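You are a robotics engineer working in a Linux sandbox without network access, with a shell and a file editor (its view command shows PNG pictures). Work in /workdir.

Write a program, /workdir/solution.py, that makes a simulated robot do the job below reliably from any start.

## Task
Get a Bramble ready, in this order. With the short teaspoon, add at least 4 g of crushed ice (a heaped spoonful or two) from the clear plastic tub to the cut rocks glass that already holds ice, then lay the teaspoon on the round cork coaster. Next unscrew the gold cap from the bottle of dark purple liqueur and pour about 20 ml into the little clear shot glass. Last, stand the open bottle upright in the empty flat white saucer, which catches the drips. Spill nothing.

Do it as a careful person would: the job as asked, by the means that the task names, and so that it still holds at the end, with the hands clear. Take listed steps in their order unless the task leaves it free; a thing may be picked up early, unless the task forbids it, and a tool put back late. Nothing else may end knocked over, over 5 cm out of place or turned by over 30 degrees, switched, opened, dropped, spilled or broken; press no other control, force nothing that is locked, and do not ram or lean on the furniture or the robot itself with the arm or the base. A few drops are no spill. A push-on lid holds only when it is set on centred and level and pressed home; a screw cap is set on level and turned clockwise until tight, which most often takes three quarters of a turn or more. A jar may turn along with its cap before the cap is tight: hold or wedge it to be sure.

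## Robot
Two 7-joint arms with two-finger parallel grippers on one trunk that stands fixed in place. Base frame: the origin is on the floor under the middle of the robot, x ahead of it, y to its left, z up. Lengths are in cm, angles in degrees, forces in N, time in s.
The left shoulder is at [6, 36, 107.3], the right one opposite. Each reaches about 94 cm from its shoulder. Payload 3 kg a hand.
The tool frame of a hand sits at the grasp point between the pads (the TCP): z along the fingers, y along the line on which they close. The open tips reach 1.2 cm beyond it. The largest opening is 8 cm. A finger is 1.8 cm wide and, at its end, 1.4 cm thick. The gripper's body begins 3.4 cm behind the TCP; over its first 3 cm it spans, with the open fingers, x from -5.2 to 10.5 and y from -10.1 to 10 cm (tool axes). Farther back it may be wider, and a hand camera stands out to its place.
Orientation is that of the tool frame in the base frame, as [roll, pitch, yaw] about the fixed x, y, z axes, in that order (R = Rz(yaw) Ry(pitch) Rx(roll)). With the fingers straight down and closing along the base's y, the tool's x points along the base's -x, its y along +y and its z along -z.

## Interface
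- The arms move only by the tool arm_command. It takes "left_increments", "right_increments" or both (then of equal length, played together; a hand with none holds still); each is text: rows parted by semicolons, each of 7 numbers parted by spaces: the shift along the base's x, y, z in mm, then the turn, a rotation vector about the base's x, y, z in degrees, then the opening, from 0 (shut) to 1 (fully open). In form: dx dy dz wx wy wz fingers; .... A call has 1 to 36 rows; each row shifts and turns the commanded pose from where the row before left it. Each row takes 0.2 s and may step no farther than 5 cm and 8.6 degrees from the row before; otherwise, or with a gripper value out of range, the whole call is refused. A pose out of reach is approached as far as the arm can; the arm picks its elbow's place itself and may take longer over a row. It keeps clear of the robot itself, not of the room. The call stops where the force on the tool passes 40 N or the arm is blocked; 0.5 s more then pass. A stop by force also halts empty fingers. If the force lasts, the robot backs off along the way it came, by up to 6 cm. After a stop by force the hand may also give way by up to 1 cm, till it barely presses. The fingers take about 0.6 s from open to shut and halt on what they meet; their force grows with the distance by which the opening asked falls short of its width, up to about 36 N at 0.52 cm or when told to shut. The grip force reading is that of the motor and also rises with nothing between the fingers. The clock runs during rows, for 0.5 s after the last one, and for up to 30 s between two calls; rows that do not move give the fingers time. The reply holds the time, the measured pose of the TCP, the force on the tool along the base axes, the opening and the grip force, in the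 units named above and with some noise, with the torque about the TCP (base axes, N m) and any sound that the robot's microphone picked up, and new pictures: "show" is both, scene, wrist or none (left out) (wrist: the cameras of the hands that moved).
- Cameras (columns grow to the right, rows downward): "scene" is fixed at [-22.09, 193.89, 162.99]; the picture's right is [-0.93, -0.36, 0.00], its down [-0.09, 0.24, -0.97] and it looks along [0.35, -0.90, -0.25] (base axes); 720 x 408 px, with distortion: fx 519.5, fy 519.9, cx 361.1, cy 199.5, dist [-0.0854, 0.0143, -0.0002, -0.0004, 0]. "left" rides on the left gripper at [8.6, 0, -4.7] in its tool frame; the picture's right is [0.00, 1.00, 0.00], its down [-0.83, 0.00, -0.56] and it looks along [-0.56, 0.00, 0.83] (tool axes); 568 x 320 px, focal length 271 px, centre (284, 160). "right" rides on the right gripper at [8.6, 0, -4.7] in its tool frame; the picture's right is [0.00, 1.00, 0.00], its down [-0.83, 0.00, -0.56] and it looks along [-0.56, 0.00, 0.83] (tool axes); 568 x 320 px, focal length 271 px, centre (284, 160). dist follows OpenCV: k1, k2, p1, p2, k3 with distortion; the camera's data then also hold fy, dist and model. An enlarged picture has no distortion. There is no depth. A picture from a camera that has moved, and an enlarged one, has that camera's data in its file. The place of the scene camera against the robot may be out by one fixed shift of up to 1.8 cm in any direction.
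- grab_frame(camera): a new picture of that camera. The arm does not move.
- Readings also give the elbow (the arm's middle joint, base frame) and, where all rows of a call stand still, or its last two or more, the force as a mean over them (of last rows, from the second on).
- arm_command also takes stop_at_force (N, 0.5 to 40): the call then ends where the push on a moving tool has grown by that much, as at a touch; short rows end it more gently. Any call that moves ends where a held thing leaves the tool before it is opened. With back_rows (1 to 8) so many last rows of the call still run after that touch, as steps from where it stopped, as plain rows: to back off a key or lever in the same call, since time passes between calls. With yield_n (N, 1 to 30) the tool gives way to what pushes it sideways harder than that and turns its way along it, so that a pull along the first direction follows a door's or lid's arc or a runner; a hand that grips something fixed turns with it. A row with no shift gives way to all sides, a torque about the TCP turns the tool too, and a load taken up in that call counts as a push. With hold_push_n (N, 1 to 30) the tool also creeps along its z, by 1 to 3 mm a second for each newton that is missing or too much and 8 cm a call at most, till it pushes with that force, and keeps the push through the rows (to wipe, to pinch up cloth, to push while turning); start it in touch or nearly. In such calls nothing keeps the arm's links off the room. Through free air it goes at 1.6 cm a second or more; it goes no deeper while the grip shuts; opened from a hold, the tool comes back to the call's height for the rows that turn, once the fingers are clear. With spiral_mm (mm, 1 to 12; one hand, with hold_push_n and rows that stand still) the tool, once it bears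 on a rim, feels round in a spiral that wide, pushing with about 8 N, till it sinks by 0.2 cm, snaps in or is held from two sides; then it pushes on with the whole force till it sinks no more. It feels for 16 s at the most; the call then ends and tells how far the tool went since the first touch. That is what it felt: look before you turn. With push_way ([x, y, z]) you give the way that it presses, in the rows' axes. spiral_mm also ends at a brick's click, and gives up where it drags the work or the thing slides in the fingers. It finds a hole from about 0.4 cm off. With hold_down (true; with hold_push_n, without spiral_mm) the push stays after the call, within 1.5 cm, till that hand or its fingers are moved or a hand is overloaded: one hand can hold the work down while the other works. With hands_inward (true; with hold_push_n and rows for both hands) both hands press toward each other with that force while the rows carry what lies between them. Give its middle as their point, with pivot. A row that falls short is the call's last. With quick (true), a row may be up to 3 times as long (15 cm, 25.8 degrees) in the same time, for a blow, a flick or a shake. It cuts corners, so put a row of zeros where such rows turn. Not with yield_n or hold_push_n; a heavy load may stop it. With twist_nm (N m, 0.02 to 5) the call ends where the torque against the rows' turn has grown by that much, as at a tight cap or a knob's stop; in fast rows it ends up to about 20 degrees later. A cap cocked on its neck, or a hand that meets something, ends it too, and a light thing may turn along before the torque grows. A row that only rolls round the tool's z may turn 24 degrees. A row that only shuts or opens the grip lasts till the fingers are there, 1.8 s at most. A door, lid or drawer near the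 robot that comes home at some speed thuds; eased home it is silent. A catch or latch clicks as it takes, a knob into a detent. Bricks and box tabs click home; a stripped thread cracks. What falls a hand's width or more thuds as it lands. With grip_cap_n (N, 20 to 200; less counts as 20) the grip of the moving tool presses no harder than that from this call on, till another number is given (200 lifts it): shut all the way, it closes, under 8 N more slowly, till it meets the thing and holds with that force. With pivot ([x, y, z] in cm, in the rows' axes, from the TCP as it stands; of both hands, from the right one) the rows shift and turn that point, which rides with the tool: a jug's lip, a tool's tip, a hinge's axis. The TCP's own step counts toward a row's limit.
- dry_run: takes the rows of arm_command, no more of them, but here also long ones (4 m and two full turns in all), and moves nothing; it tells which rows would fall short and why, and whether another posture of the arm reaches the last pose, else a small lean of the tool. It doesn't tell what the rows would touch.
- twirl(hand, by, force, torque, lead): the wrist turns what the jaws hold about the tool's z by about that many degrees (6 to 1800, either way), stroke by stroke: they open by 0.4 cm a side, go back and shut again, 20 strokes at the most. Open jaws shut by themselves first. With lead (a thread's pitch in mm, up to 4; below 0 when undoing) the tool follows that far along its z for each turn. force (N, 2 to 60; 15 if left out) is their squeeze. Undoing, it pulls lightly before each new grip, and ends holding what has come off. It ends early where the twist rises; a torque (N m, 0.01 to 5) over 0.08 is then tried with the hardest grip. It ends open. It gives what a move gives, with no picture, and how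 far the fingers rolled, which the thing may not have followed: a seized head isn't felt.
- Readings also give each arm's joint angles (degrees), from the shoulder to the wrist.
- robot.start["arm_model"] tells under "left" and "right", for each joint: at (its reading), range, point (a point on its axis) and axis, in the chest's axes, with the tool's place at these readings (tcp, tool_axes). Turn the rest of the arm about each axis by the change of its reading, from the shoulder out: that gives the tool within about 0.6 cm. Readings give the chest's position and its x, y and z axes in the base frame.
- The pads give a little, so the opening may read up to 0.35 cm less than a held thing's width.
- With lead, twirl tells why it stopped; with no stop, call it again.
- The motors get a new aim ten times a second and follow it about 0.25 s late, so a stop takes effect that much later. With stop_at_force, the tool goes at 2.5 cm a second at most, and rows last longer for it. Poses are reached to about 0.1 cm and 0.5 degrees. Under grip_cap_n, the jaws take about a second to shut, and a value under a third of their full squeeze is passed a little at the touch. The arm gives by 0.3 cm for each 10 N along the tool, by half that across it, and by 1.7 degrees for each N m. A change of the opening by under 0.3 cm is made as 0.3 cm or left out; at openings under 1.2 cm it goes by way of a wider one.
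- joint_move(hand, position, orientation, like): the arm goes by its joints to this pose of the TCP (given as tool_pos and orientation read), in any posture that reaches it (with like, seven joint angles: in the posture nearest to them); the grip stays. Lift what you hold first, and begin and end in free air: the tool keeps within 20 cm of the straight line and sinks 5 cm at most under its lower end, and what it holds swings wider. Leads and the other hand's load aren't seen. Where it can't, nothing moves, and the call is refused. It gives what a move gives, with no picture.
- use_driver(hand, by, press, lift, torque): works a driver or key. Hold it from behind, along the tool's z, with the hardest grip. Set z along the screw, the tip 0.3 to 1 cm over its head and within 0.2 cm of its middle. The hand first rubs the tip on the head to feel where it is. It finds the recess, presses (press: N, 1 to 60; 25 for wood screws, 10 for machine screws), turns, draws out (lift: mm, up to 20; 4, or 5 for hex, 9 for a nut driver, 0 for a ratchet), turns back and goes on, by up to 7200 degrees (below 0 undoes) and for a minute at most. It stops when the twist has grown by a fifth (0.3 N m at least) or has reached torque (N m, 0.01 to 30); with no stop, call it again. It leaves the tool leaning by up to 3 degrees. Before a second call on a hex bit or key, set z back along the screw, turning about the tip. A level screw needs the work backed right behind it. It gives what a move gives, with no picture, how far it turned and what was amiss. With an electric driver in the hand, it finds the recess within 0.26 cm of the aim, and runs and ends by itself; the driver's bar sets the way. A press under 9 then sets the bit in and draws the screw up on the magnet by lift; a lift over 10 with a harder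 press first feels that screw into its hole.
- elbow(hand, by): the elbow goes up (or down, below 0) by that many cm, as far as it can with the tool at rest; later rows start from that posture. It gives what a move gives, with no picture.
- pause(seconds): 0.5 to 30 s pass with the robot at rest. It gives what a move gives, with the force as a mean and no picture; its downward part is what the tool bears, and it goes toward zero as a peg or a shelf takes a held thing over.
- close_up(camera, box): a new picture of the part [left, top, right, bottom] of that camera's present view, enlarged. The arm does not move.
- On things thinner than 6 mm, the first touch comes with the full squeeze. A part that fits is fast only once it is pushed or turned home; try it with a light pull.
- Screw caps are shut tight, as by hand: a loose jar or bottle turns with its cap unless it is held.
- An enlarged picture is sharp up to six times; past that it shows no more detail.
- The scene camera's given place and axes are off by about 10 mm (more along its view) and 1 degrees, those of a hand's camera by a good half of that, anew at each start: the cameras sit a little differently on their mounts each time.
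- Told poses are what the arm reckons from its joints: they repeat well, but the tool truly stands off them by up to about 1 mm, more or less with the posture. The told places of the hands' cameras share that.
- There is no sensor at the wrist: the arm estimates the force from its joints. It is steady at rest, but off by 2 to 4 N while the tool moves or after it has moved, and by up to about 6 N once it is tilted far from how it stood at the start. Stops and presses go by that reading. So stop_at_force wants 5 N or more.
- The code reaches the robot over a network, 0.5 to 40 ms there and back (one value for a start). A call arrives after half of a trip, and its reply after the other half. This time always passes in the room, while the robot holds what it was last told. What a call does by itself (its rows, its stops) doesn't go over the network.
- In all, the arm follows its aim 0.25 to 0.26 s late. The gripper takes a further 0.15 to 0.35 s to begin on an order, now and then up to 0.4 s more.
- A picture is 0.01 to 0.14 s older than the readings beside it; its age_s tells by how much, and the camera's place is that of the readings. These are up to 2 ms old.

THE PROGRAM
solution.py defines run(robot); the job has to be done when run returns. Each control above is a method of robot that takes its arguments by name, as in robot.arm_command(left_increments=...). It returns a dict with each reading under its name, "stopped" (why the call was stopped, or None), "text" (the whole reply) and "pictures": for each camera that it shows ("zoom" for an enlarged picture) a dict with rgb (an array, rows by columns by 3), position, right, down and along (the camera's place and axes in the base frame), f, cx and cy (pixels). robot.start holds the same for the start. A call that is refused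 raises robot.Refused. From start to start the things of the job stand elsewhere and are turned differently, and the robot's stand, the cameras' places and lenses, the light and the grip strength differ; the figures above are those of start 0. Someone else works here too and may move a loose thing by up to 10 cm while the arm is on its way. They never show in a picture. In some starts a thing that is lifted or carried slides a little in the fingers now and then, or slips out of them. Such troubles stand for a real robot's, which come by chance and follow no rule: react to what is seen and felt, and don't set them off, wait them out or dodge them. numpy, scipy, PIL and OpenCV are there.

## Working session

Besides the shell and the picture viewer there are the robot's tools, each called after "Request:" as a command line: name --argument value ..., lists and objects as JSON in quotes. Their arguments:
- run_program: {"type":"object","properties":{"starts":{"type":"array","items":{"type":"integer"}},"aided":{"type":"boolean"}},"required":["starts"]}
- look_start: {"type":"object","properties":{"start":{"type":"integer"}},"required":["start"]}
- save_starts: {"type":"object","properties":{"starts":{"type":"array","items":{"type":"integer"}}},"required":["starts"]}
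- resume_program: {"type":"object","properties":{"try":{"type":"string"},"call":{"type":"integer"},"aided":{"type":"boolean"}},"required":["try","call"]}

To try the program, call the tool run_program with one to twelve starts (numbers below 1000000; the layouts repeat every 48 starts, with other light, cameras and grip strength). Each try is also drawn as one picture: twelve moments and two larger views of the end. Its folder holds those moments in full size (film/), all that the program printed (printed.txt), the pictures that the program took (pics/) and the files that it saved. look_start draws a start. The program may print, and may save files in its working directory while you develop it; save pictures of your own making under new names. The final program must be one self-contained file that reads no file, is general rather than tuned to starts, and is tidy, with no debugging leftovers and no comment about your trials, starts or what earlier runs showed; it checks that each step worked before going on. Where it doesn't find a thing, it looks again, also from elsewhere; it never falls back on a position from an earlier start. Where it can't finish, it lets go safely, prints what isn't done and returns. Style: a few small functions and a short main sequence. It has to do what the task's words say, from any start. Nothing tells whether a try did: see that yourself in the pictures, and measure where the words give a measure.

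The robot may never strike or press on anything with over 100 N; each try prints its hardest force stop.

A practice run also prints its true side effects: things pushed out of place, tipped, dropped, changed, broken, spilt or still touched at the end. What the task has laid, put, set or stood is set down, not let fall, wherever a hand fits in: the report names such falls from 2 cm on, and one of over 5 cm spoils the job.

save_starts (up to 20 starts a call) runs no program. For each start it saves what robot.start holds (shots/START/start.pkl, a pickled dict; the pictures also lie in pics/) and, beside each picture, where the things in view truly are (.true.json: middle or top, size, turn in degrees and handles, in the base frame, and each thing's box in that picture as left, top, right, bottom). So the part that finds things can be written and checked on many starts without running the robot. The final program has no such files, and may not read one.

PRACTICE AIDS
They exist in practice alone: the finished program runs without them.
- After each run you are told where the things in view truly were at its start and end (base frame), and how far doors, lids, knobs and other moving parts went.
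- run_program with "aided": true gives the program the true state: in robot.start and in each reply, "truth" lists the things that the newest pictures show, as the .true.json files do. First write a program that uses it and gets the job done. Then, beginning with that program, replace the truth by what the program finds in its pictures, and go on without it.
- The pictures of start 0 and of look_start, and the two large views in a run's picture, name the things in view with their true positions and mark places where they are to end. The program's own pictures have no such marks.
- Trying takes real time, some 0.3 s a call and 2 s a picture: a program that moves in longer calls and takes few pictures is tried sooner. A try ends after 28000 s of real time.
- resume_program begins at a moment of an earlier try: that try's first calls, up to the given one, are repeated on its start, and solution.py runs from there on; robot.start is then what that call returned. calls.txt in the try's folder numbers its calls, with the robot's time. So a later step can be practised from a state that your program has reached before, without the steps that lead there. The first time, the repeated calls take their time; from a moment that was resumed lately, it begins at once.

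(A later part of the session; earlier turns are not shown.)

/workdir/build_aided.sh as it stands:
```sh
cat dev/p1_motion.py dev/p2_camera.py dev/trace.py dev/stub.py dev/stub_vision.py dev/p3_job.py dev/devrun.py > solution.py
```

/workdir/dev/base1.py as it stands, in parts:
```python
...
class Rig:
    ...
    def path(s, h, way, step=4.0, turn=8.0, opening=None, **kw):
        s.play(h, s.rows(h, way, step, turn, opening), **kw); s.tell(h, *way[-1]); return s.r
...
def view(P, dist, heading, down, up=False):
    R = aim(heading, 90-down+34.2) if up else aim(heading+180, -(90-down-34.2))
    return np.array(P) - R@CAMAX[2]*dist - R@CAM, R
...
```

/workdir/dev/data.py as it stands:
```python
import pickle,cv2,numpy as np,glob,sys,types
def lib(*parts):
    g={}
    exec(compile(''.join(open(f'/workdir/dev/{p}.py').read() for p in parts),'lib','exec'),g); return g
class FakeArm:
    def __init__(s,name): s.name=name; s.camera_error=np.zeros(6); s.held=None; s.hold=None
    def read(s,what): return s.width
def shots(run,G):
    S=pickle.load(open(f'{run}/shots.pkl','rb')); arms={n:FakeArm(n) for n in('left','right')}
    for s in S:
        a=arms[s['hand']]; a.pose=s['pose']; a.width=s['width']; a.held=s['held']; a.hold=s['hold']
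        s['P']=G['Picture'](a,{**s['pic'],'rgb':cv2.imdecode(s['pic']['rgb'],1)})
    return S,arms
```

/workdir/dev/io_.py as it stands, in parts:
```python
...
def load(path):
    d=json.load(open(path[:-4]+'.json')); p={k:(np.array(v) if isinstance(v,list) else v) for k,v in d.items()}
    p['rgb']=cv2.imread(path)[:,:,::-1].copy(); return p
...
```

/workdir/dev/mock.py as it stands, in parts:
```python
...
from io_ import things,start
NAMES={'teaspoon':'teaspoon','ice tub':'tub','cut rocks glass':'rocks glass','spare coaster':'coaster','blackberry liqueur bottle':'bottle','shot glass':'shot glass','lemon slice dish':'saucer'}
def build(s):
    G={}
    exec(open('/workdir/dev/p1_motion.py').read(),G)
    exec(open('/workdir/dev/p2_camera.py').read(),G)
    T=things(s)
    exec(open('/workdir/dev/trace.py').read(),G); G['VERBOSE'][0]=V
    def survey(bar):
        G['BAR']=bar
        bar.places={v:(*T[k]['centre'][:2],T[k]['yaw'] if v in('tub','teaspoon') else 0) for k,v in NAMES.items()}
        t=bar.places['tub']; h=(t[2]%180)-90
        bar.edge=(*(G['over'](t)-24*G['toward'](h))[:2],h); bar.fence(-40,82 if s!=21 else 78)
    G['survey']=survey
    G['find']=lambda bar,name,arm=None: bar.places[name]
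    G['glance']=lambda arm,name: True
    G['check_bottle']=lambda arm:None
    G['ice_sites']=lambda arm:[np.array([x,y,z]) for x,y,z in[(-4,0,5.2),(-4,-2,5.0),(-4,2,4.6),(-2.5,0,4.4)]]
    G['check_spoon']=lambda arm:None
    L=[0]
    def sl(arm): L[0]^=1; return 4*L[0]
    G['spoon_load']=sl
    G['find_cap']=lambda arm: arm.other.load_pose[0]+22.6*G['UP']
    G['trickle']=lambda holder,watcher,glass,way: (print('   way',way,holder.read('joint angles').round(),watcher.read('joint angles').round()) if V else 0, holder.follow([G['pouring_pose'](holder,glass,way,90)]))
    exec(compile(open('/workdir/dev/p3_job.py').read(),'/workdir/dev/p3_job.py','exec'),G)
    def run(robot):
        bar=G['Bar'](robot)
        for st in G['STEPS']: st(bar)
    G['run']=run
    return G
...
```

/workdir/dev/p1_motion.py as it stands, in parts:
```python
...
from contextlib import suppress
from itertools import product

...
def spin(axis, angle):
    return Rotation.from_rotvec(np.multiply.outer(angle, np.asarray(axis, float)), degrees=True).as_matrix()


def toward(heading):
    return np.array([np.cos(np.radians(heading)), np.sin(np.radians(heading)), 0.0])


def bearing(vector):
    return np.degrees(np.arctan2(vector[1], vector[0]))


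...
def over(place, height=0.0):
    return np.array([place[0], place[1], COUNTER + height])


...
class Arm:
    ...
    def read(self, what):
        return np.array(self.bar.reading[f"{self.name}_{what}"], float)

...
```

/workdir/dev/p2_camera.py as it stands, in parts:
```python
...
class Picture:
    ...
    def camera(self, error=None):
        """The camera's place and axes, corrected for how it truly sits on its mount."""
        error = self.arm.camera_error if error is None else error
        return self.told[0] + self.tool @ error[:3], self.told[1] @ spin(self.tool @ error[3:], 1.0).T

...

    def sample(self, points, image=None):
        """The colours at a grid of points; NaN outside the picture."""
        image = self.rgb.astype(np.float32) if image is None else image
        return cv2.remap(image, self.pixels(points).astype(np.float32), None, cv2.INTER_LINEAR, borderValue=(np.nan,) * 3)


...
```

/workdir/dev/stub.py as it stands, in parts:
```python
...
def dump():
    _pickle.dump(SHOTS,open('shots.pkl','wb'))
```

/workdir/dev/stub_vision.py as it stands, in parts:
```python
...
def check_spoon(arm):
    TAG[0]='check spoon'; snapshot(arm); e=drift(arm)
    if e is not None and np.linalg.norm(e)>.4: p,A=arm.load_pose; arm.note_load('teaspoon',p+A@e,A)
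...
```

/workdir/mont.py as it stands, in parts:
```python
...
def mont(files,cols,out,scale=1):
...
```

```bash
cd /workdir && cat > t7.py <<'E'
import sys; sys.path.insert(0,'dev')
from data import *; from mont import mont
G=lib('p1_motion','p2_camera'); globals().update(G)
ims=[]
for st in (12,1,13):
    S,arms=shots(f'runs/016_start{st}',G)
    for s in S:
        if s['tag'] in('glance teaspoon','check spoon','load','glance rocks glass','glance tub','glance coaster') and st==12:
            t=s['truth']['teaspoon']; print(s['tag'],s['time'],t['centre'],t['yaw'],t['tilt'],t.get('size'),s['width'])
        if s['held']=='teaspoon' and s['tag'] in('check spoon','glance rocks glass') and (st==12 or len(ims)<12):
            im=np.ascontiguousarray(s['P'].rgb[:,144:424,::-1]); cv2.putText(im,'%d %s %.0f w%.2f'%(st,s['tag'][:8],s['time'],s['width']),(4,312),0,.5,(0,255,0),1); ims.append(im)
print(t)
mont(ims,6,'v/a.png')
E
python3 t7.py
```

```text
glance teaspoon 39.5 [59.4, 31.9, 90.7] 123.0 0 [14.0, 2.9, 1.4] 4.81
glance teaspoon 40.8 [59.4, 31.9, 90.7] 123.0 0 [14.0, 2.9, 1.4] 4.81
check spoon 47.6 [59.3, 31.9, 103.7] 123.0 2 [14.0, 2.9, 1.4] 0.46
glance teaspoon 70.8 [54.3, 32.0, 90.6] 81.0 13 [14.0, 2.9, 1.4] 4.78
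glance teaspoon 72.3 [54.3, 32.0, 90.6] 81.0 13 [14.0, 2.9, 1.4] 4.78
check spoon 79.1 [54.3, 32.1, 103.6] 80.0 13 [14.0, 2.9, 1.4] 0.57
glance tub 84.6 [72.9, 25.7, 108.4] 87.0 17 [14.0, 2.9, 1.4] 0.57
glance tub 86.5 [73.0, 26.6, 105.5] 87.0 42 [14.0, 2.9, 1.4] 0.57
glance rocks glass 98.4 [71.5, 8.4, 102.5] 50.0 89 [14.0, 2.9, 1.4] 0.14
load 107.8 [69.7, 10.1, 102.5] 20.0 89 [14.0, 2.9, 1.4] 0.14
check spoon 107.8 [69.7, 10.1, 102.5] 20.0 89 [14.0, 2.9, 1.4] 0.14
glance tub 112.7 [74.2, 26.2, 108.4] 60.0 90 [14.0, 2.9, 1.4] 0.14
glance tub 114.7 [74.4, 27.1, 105.4] 58.0 95 [14.0, 2.9, 1.4] 0.14
glance rocks glass 126.3 [71.9, 8.3, 103.0] 60.0 89 [14.0, 2.9, 1.4] 0.14
load 135.9 [72.0, 8.5, 102.9] 60.0 90 [14.0, 2.9, 1.4] 0.14
check spoon 135.9 [72.0, 8.5, 102.9] 60.0 90 [14.0, 2.9, 1.4] 0.14
glance coaster 143.7 [63.6, 50.4, 104.1] -129.0 90 [14.0, 2.9, 1.4] 0.11
glance coaster 145.2 [63.6, 50.4, 95.0] -128.0 90 [14.0, 2.9, 1.4] 0.14
glance teaspoon 150.8 [62.5, 51.4, 91.2] -134.0 18 [14.0, 2.9, 1.4] 2.83
glance coaster 150.8 [62.5, 51.4, 91.2] -134.0 18 [14.0, 2.9, 1.4] 2.83
{'name': 'teaspoon', 'centre': [62.5, 51.4, 91.2], 'size': [14.0, 2.9, 1.4], 'yaw': -134.0, 'tilt': 18, 'foot_top_z': [90.0, 92.4], 'handles': [[63.8, 52.8, 91.2]]}
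```

View /workdir/v/a.png

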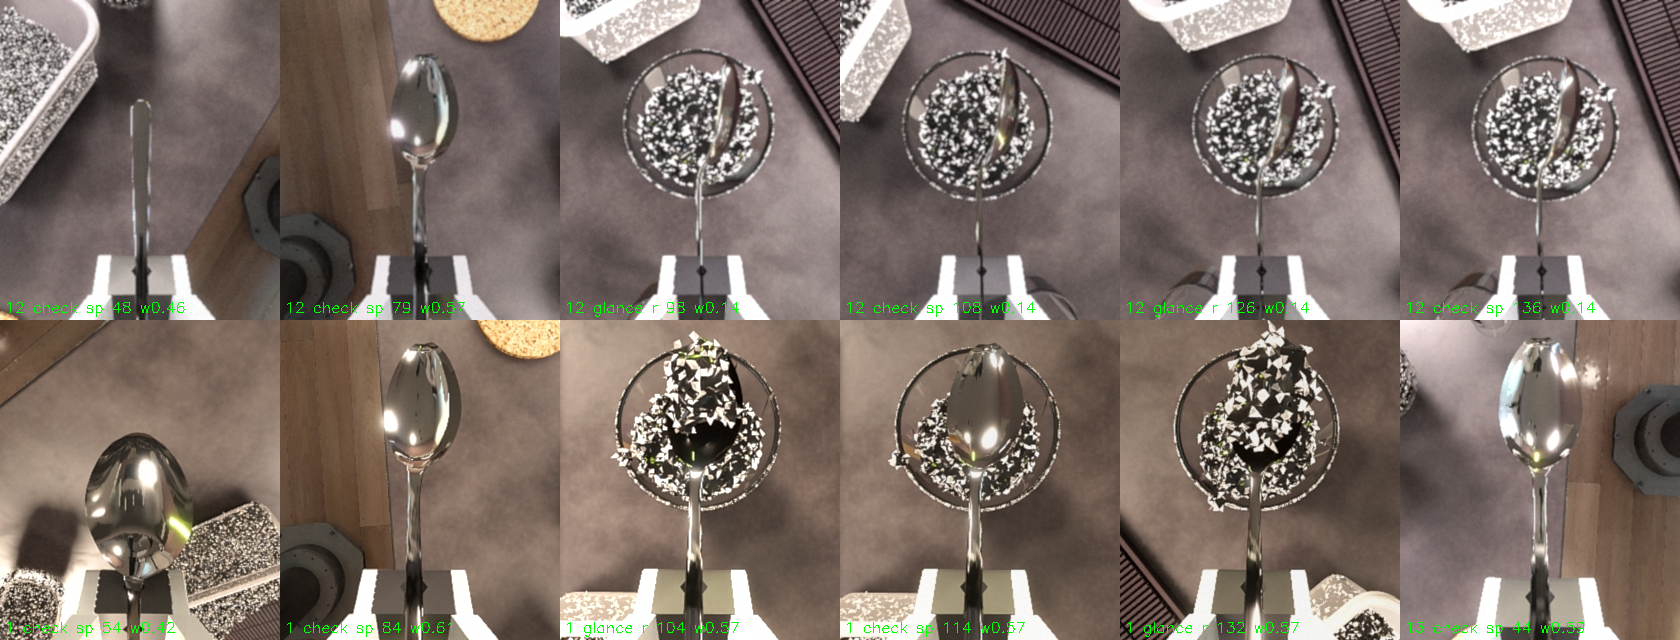

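```bash
cd /workdir && cat > t8.py <<'E'
import sys; sys.path.insert(0,'dev')
from data import *; from mont import mont
G=lib('p1_motion','p2_camera'); globals().update(G)
ims=[]
for run in sys.argv[1:]:
    S,arms=shots(f'runs/{run}',G); L=[s for s in S if s['tag']=='level']
    for s in [L[0]]+L[-5:]:
        im=np.ascontiguousarray(s['P'].rgb[::-1,::-1,::-1][:,150:420]); cv2.putText(im,'%s %.1f'%(run,s['time']),(4,312),0,.5,(0,255,0),1); ims.append(im)
mont(ims,6,'v/a.png')
E
python3 t8.py 016_start3 016_start8 016_start21 016_start12
```

```text
(no output)
```

View /workdir/v/a.png

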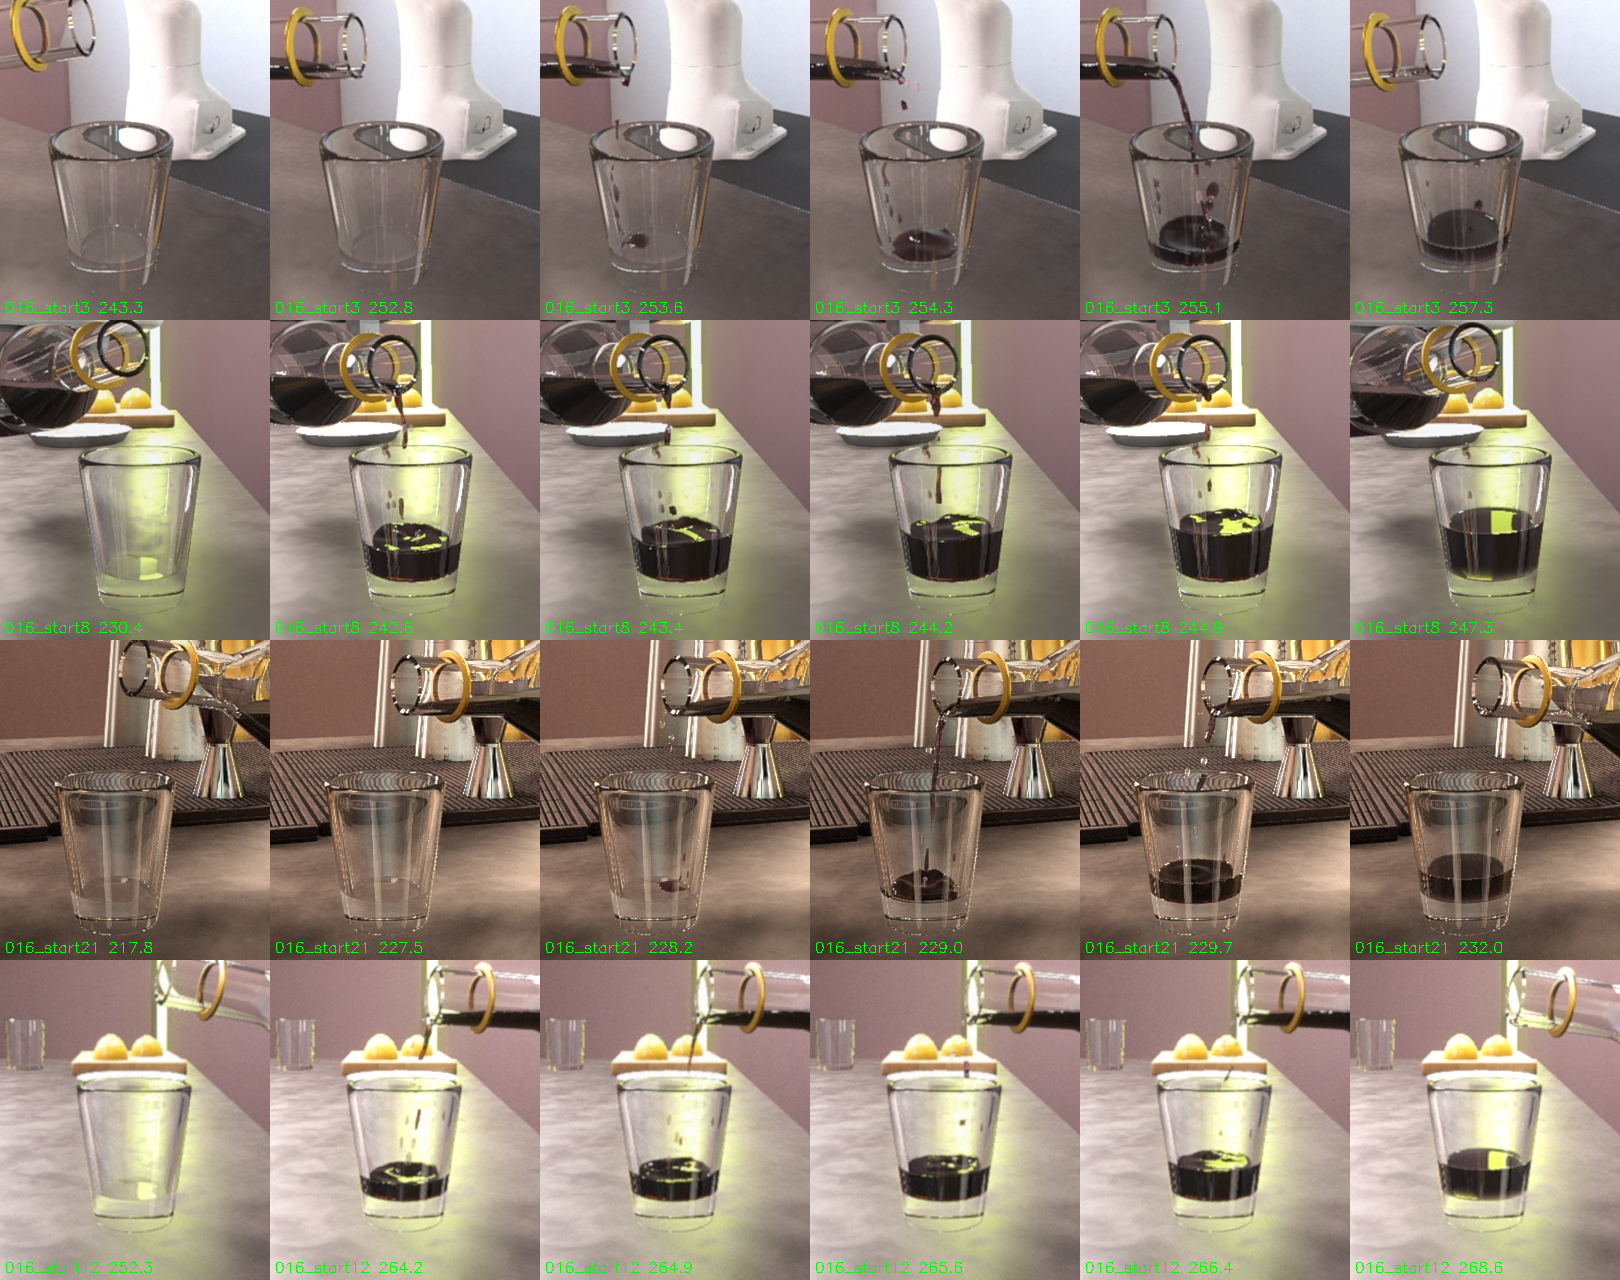

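```bash
cd /workdir && cat > dev/p2b_vision.py <<'E'


def calibrate(pictures):
    """How a hand's camera sits on its mount: the error for which the lines of sight to common features meet."""
    sift = cv2.SIFT_create(contrastThreshold=0.02)
    features = [sift.detectAndCompute(cv2.cvtColor(picture.rgb, cv2.COLOR_RGB2GRAY), None) for picture in pictures]
    pairs = []
    for (one, (marks, looks)), (two, (marks2, looks2)) in combinations(zip(pictures, features), 2):
        matches = [best for best, second in cv2.BFMatcher().knnMatch(looks, looks2, k=2) if best.distance < 0.75 * second.distance]
        spots = np.array([marks[m.queryIdx].pt + marks2[m.trainIdx].pt for m in matches]).reshape(-1, 4)
        pairs.append((one, spots[:, :2], two, spots[:, 2:]))

    def misses(error):
        angles = [error / 0.4]
        for one, pixels, two, pixels2 in pairs:
            base = two.camera(error)[0] - one.camera(error)[0]
            planes = np.cross(base, one.rays(pixels, error)), np.cross(base, two.rays(pixels2, error))
            volume = (planes[0] * two.rays(pixels2, error)).sum(1)
            angles.append(2.5 * one.focal * volume / np.linalg.norm(np.hstack(planes), axis=1))
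        return np.concatenate(angles)

    error = np.zeros(6)
    for scale in (10, 3, 1.5):
        error = least_squares(misses, error, loss="cauchy", f_scale=scale).x
    calibrate.info = misses(error)[6:]
    return error
E
python3 - <<'E'
p=open('/workdir/dev/p2_camera.py').read()
p=p.replace('''    def sample(self''','''    def rays(self, pixels, error=None):
        rays = np.column_stack([(pixels - self.middle) / self.focal, np.ones(len(pixels))]) @ self.camera(error)[1]
        return rays / np.linalg.norm(rays, axis=1, keepdims=True)

    def sample(self''')
open('/workdir/dev/p2_camera.py','w').write(p)
p=open('/workdir/dev/p1_motion.py').read()
p=p.replace("from itertools import product","from itertools import combinations, product")
open('/workdir/dev/p1_motion.py','w').write(p)
E
cat > t9.py <<'E'
import sys,time; sys.path.insert(0,'dev')
from data import *; from mont import mont
G=lib('p1_motion','p2_camera','p2b_vision'); globals().update(G); np.set_printoptions(precision=2,suppress=True,linewidth=200)
ims=[]
for st in (1,3,4,8,12,13,21,26):
    S,arms=shots(f'runs/016_start{st}',G)
    for h in arms:
        P=[s['P'] for s in S if s['tag']=='survey' and s['hand']==h]; t=time.time()
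        e=calibrate(P); r=calibrate.info; arms[h].camera_error=e
        print(st,h,len(P),e,'n',len(r),'inl',(abs(r)<2.5).sum(),'med %.2f'%np.median(abs(r)[abs(r)<5]),'t %.1f'%(time.time()-t))
    if st in(3,8): ims+=[s['P'].rgb[::-1,::-1,::-1] for s in S if s['tag']=='survey']
mont(ims,3,'v/a.png')
E
python3 t9.py
```

```text
1 left 3 [-7.59 -7.39  0.1   2.62  1.69 12.28] n 238 inl 69 med 1.72 t 0.4
1 right 3 [-0.54  0.17  0.01 -0.26  0.18 -0.01] n 164 inl 99 med 0.56 t 0.3
3 left 3 [-0.18 -1.04  0.   -0.23 -0.54  1.54] n 258 inl 162 med 0.68 t 0.5
3 right 3 [ 0.15 -0.07 -0.   -0.19  0.04 -0.06] n 88 inl 57 med 0.43 t 0.3
4 left 3 [ 0.41  0.35 -0.    0.42  0.55  0.05] n 183 inl 116 med 0.52 t 0.4
4 right 3 [-0.64  0.2   0.   -0.54 -0.06  0.21] n 164 inl 78 med 0.50 t 0.4
8 left 3 [-0.19 -0.07  0.04 -0.72  0.6   0.44] n 348 inl 221 med 0.48 t 0.5
8 right 3 [-0.33  0.26 -0.    0.55  0.08  0.46] n 164 inl 99 med 0.69 t 0.3
12 left 3 [ 1.31  0.35  0.01  0.08 -0.1  -0.66] n 288 inl 186 med 0.71 t 0.3
12 right 3 [-0.36 -1.65  0.   -1.15  0.37 -0.13] n 143 inl 58 med 1.03 t 0.3
13 left 3 [-0.42 -0.   -0.02 -0.07 -0.17 -0.35] n 210 inl 138 med 0.64 t 0.4
13 right 3 [-0.46  0.22  0.   -0.06  0.6   0.18] n 110 inl 65 med 0.47 t 0.4
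21 left 3 [-3.58 -0.6  -4.1   0.75  3.06  0.12] n 193 inl 66 med 1.39 t 0.3
21 right 3 [ 0.53  0.79 -0.01  0.28  0.17 -0.39] n 210 inl 107 med 0.59 t 0.3
26 left 3 [ 0.35  0.14 -0.    0.31  0.19 -1.02] n 230 inl 130 med 0.55 t 0.3
26 right 3 [-0.81  0.87 -0.    0.66  0.96 -0.15] n 171 inl 73 med 0.80 t 0.4
```

View /workdir/v/a.png

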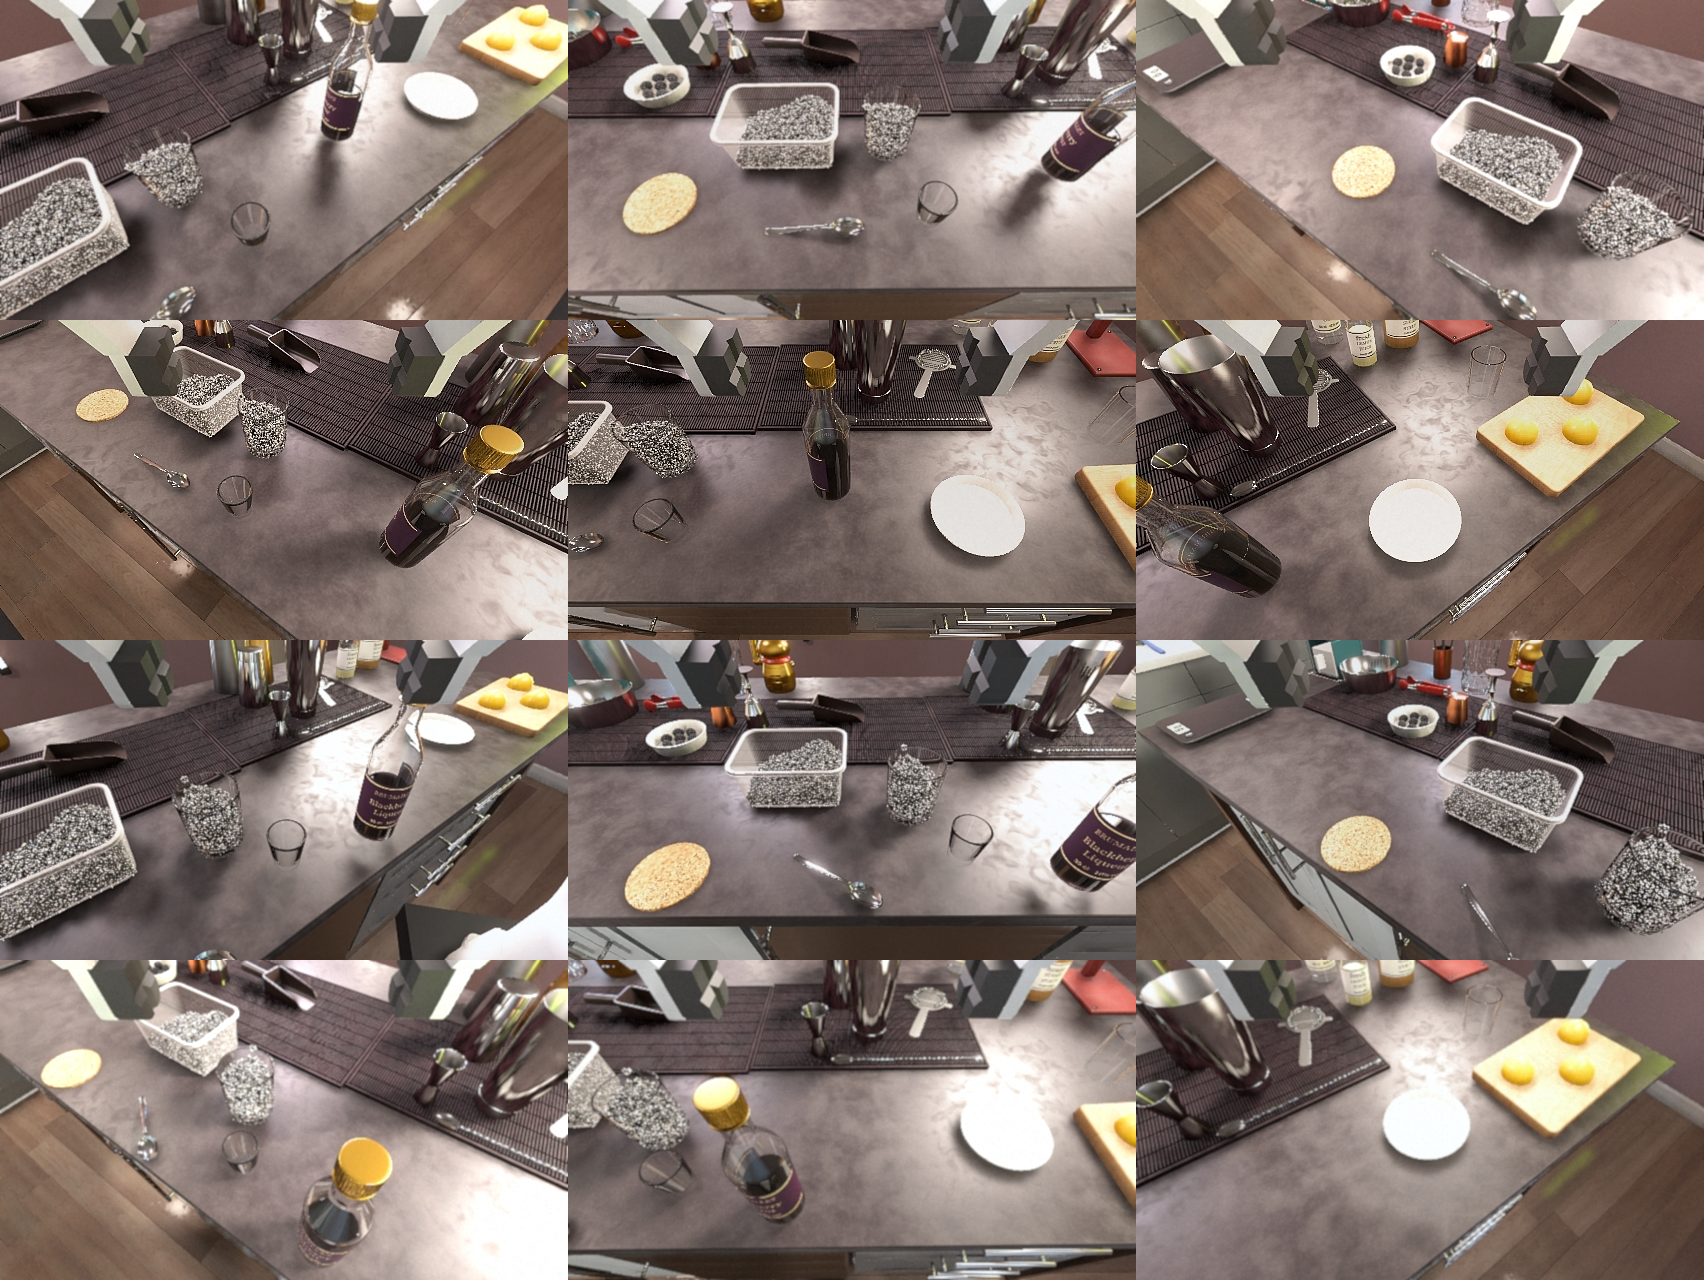

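```bash
cd /workdir && cat > dev/p2b_vision.py <<'E'


# ---------------------------------------------------------------- outlines

def ring(radius, height, count=24, half_angle=180):
    return [radius * toward(angle) + height * UP for angle in np.linspace(-half_angle, half_angle, count + 1)]


def flanks(profile, count):
    """The two sides of a round thing with this profile of (height, radius), as seen from along its x axis."""
    heights = np.linspace(profile[0][0], profile[-1][0], count + 1)
    return [[(0, side * np.interp(z, *np.transpose(profile)), z) for z in heights] for side in (-1, 1)]


def frame(half_length, half_width, height):
    """The straight parts of a rounded rectangle."""
    return ([[(x, side * half_width, height) for x in np.linspace(-7, 7, 8)] for side in (-1, 1)]
            + [[(side * half_length, y, height) for y in np.linspace(-4.4, 4.4, 7)] for side in (-1, 1)])


def strokes(*lines):
    """Lines joined into one array of points, with a row of NaN between each two."""
    return np.concatenate([np.vstack([line, np.full(3, np.nan)]) for line in lines]).astype(np.float32)


OUTLINES = {
    "tub": strokes(*frame(8.9, 6.3, 8.5), *frame(8.2, 5.6, 8.6)),
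    "rocks glass": strokes(ring(4.0, 9.6, 32)),
    "teaspoon": strokes([(4.65 + 2.35 * x, 1.45 * y, 1.1) for x, y, _ in ring(1, 0, 20, 160)],
                        *[[(x, side * 0.33, 1.0 + x / 8) for x in np.linspace(-6.8, 2, 9)] for side in (-1, 1)]),
    "coaster": strokes(ring(5.0, 0.6, 32)),
    "bottle": strokes(*flanks([(1, 3.0), (12.5, 3.0)], 8), ring(1.6, 20.3, 8, 80), ring(2.9, 0.3, 6, 70)),
    "shot glass": strokes(ring(2.35, 6.0)),
    "saucer": strokes(ring(6.7, 1.7, 32)),
}
TURNS = {"tub": 180, "teaspoon": 360}


def edge_map(picture, blur):
    """Per pixel, the direction across the edge there as a doubled angle, and about 1 long where it is clear."""
    image = cv2.GaussianBlur(np.log(picture.rgb + np.float32(25)), (0, 0), max(0.6, blur / 2))
    dy, dx = np.gradient(image, axis=(0, 1))
    tensor = np.dstack([(dx * dx - dy * dy).sum(2), 2 * (dx * dy).sum(2), (dx * dx + dy * dy).sum(2)])
    tensor = cv2.GaussianBlur(tensor, (0, 0), blur)
    return tensor[..., :2] / (tensor[..., 2:] + EPS[0] / blur)
EPS = [0.003]


def agreement(picture, edges, outline, positions, axes):
    """For each pose of an outline: the sum of how well its strokes lie on edges, and how many are in view."""
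    pixels = picture.pixels(positions[:, None] + outline @ np.swapaxes(axes, -1, -2))
    (dx, dy), middles = np.moveaxis(np.diff(pixels, axis=1), -1, 0), (pixels[:, 1:] + pixels[:, :-1]) / 2
    found = cv2.remap(edges, np.nan_to_num(middles, nan=-9).astype(np.float32), None, cv2.INTER_LINEAR, borderValue=(np.nan,) * 2)
    fit = (found[..., 0] * (dy * dy - dx * dx) - found[..., 1] * 2 * dx * dy) / (dx * dx + dy * dy + 1e-9)
    return np.nansum(fit, 1), np.isfinite(fit).sum(1)


def match(pictures, outline, pose_at, spans, steps, rounds=3):
    """The parameters within the spans for which the outline's pose fits the pictures best, and how well (0 to 1).

    The first step is in cm. Each round searches on a finer grid about the best of the round before.
    """
    best, spans, steps = np.zeros(len(spans)), np.array(spans, float), np.array(steps, float)
    for _ in range(rounds):
        tried = best + np.stack(np.meshgrid(*[np.arange(-n, n + 1) for n in np.round(spans / steps)]), -1).reshape(-1, len(best)) * steps
        total = np.zeros((2, len(tried)))
        for picture in pictures:
            eye = picture.camera()[0]
            edges = edge_map(picture, max(0.8, 0.5 * steps[0] * picture.focal / np.linalg.norm(pose_at(best[None], eye)[0][0] - eye)))
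            for first in range(0, len(tried), 20000):
                total[:, first:first + 20000] += agreement(picture, edges, outline, *pose_at(tried[first:first + 20000], eye))
        score = total[0] / np.maximum(total[1], 0.8 * len(outline) * min(len(pictures), 2))
        best, spans, steps = tried[score.argmax()], steps, steps / 3
    return best, score.max()


def locate(pictures, name, around, spans, turn=180, step=0.6, height=0.0):
    """The place of a thing within the spans along and across the yaw of a place, and how well it fits."""
    def pose_at(params, eye):
        positions = over(around, height) + params[:, :2] @ spin(UP, around[2]).T[:2]
        return positions, spin(UP, around[2] + params[:, 2] if name in TURNS else bearing((eye - positions).T))

    turn = min(turn, TURNS.get(name, 0) / 2)
    best, score = match(pictures, OUTLINES[name], pose_at, (*spans, turn), (step, step, 10 * step))
    return (*pose_at(best[None], over(around))[0][0, :2], around[2] + best[2]), score
E
cat > t10.py <<'E'
# per-view local fits around the truth -> camera errors from the true places
import sys,time; sys.path.insert(0,'dev')
from data import *; from mont import mont
G=lib('p1_motion','p2_camera','p2b_vision'); globals().update(G); np.set_printoptions(precision=2,suppress=True,linewidth=200)
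def tp(s,n):
    t=s['truth'][n]; return (t['centre'][0],t['centre'][1],t['yaw'] if n in TURNS else 0)
def draw(im,P,n,pl,col,h=0,k=1):
    eye=P.camera()[0]; A=spin(UP,pl[2] if n in TURNS else bearing(eye-over(pl)))
    for x,y in P.pixels(over(pl,h)+OUTLINES[n]@A.T):
        if np.isfinite(x) and abs(x)<2e3 and abs(y)<2e3: cv2.circle(im,(int((x+.5)*k),int((y+.5)*k)),1,col,-1)
if __name__=='__main__':
  ERR={}
  for st in (1,3,4,8,12,13,21,26):
    S,arms=shots(f'runs/016_start{st}',G)
    for h in arms:
        obs=[]
        for s in S:
            if s['hand']!=h or s['tag']=='level': continue
            for n in ('tub','coaster','saucer','shot glass'):
                if n in s['seen'] and n in s['truth']:
                    P=s['P']; pl=tp(s,n); z=OUTLINES[n][0,2]; px=P.pixels(over(pl,z))
                    if not(20<px[0]<548 and 20<px[1]<250) or np.linalg.norm(over(pl)-P.camera()[0])>65: continue
                    q,sc=locate([P],n,pl,(2,2),0,.5)
                    if sc>.5: obs.append((P,over(pl,z),P.pixels(over(q,z)),n))
        f=lambda e:np.concatenate([P.pixels(X,e)-px for P,X,px,n in obs])
        e=least_squares(f,np.zeros(6),loss='soft_l1',f_scale=.5).x; r=f(e).reshape(-1,2); ERR[st,h]=e
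        print(st,h,len(obs),e,'before %.2f after %.2f'%(np.median(abs(f(0*e))),np.median(abs(r))),{n:np.round([x for x,o in zip(r,obs) if o[3]==n] or [[0,0]],3).mean(0).round(1).tolist() for n in('tub','coaster','saucer','shot glass')})
  pickle.dump(ERR,open('v/err.pkl','wb'))
E
time python3 t10.py
```

```text
1 left 12 [-0.03  0.05 -0.21 -0.35 -0.1  -0.57] before 2.76 after 0.28 {'tub': [0.1, 0.0], 'coaster': [-0.2, 0.2], 'saucer': [0.0, 0.0], 'shot glass': [-0.1, -0.6]}
1 right 4 [-0.14  0.31  0.29  0.06 -0.38  0.02] before 1.91 after 0.28 {'tub': [0.0, 0.0], 'coaster': [0.0, 0.0], 'saucer': [-0.1, -0.1], 'shot glass': [0.1, 0.1]}
3 left 29 [ 0.11 -0.78  0.29 -0.13 -1.05  0.31] before 5.31 after 0.48 {'tub': [0.6, -0.5], 'coaster': [0.4, 1.1], 'saucer': [-0.9, -0.1], 'shot glass': [-0.2, -0.2]}
3 right 9 [-0.7   0.16 -0.94  0.21  1.54 -0.18] before 1.39 after 0.41 {'tub': [0.0, 0.0], 'coaster': [0.0, 0.0], 'saucer': [-0.0, -0.4], 'shot glass': [-0.0, 0.3]}
4 left 12 [ 0.38  0.24 -0.6   0.29  0.63 -0.26] before 3.16 after 0.56 {'tub': [-2.4, 0.3], 'coaster': [-0.1, -0.0], 'saucer': [-1.1, 0.5], 'shot glass': [0.6, -0.8]}
4 right 4 [ 0.15  0.9   0.61  0.32 -1.56  0.4 ] before 4.81 after 0.05 {'tub': [0.0, 0.0], 'coaster': [0.0, 0.0], 'saucer': [-0.1, -0.0], 'shot glass': [0.1, -0.0]}
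8 left 8 [-0.56 -0.4   0.07 -1.24  1.01 -0.12] before 2.05 after 0.50 {'tub': [-0.3, 0.9], 'coaster': [0.4, -0.4], 'saucer': [0.0, 0.0], 'shot glass': [0.1, -0.3]}
8 right 20 [-0.31 -0.33  0.32  0.01 -0.    0.63] before 5.04 after 0.48 {'tub': [0.9, -2.3], 'coaster': [-0.2, -0.0], 'saucer': [-0.1, 0.8], 'shot glass': [-0.1, 0.2]}
12 left 19 [ 1.18 -0.35 -1.02 -0.69  0.07 -0.56] before 3.87 after 0.70 {'tub': [0.8, 0.2], 'coaster': [-0.5, 0.6], 'saucer': [-0.3, 1.2], 'shot glass': [0.3, -0.7]}
12 right 4 [ 0.58  0.64  0.74  0.6  -0.77  0.13] before 1.99 after 0.03 {'tub': [0.0, 0.0], 'coaster': [0.0, 0.0], 'saucer': [-0.3, -0.0], 'shot glass': [0.2, 0.0]}
13 left 12 [ 0.12 -0.33  0.6  -0.63 -1.08 -0.31] before 1.84 after 0.51 {'tub': [-0.1, -0.5], 'coaster': [0.5, 0.2], 'saucer': [0.0, 0.0], 'shot glass': [-0.0, 0.8]}
13 right 5 [-0.8  -0.84  0.42 -0.81  0.94  0.26] before 1.68 after 0.17 {'tub': [0.0, 0.0], 'coaster': [0.1, -0.0], 'saucer': [0.4, 0.1], 'shot glass': [-0.2, -0.1]}
21 left 14 [-0.09 -0.6  -0.7  -0.23  0.32  0.59] before 3.98 after 0.46 {'tub': [1.6, 2.8], 'coaster': [0.2, -0.3], 'saucer': [-0.2, 0.8], 'shot glass': [-0.8, -0.7]}
21 right 13 [ 0.43 -0.03 -0.56 -0.32  0.6  -0.23] before 3.18 after 0.76 {'tub': [0.4, 0.2], 'coaster': [0.0, 0.0], 'saucer': [-1.4, -0.1], 'shot glass': [-0.1, -0.2]}
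26 left 16 [ 0.52  0.06 -0.26  0.32  0.07 -0.44] before 2.77 after 0.28 {'tub': [0.2, 0.3], 'coaster': [-0.2, 0.2], 'saucer': [0.2, -0.2], 'shot glass': [-0.3, -0.4]}
26 right 4 [-5.15 -0.78 -1.87 -0.01  7.89 -0.23] before 4.35 after 0.19 {'tub': [0.0, 0.0], 'coaster': [0.0, 0.0], 'saucer': [0.1, 0.2], 'shot glass': [-0.1, -0.1]}
real	0m17.280s
user	0m16.998s
sys	0m0.382s
```

```bash
cd /workdir && cat > t11.py <<'E'
from t10 import *
ERR=pickle.load(open('v/err.pkl','rb')); ims=[]
def crop(s,n,r,k=None,h=0):
    P=s['P']; pl=tp(s,n); c=P.pixels(over(pl,SHAPES[n][3]/2)); sc=P.focal/np.linalg.norm(P.camera()[0]-over(pl,SHAPES[n][3]/2)); k=200/(r*sc)
    im=cv2.resize(P.rgb[...,::-1],None,fx=k,fy=k,interpolation=cv2.INTER_CUBIC); q,f=locate([P],n,pl,(1,1),5,.4,h)
    draw(im,P,n,q,(0,255,0),h,k); im=cv2.getRectSubPix(im,(400,400),tuple(c*k)); cv2.putText(im,'%s %.2f %s'%(n,f,np.subtract(q,pl).round(1)),(3,14),0,.45,(0,255,255),1); ims.append(im)
for st in (3,21):
    S,arms=shots(f'runs/016_start{st}',G)
    for h in arms: arms[h].camera_error=ERR[st,h]
    T=lambda tag,i=0:[s for s in S if s['tag']==tag][i]
    crop(T('relief'),'tub',11); crop(T('glance teaspoon'),'teaspoon',9); crop(T('glance bottle'),'bottle',14); crop(T('survey',4),'bottle',15); crop(T('level'),'shot glass',4.5); crop(T('survey',1),'rocks glass',8)
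mont(ims,4,'v/a.png')
E
python3 t11.py
```

```text
(no output)
```

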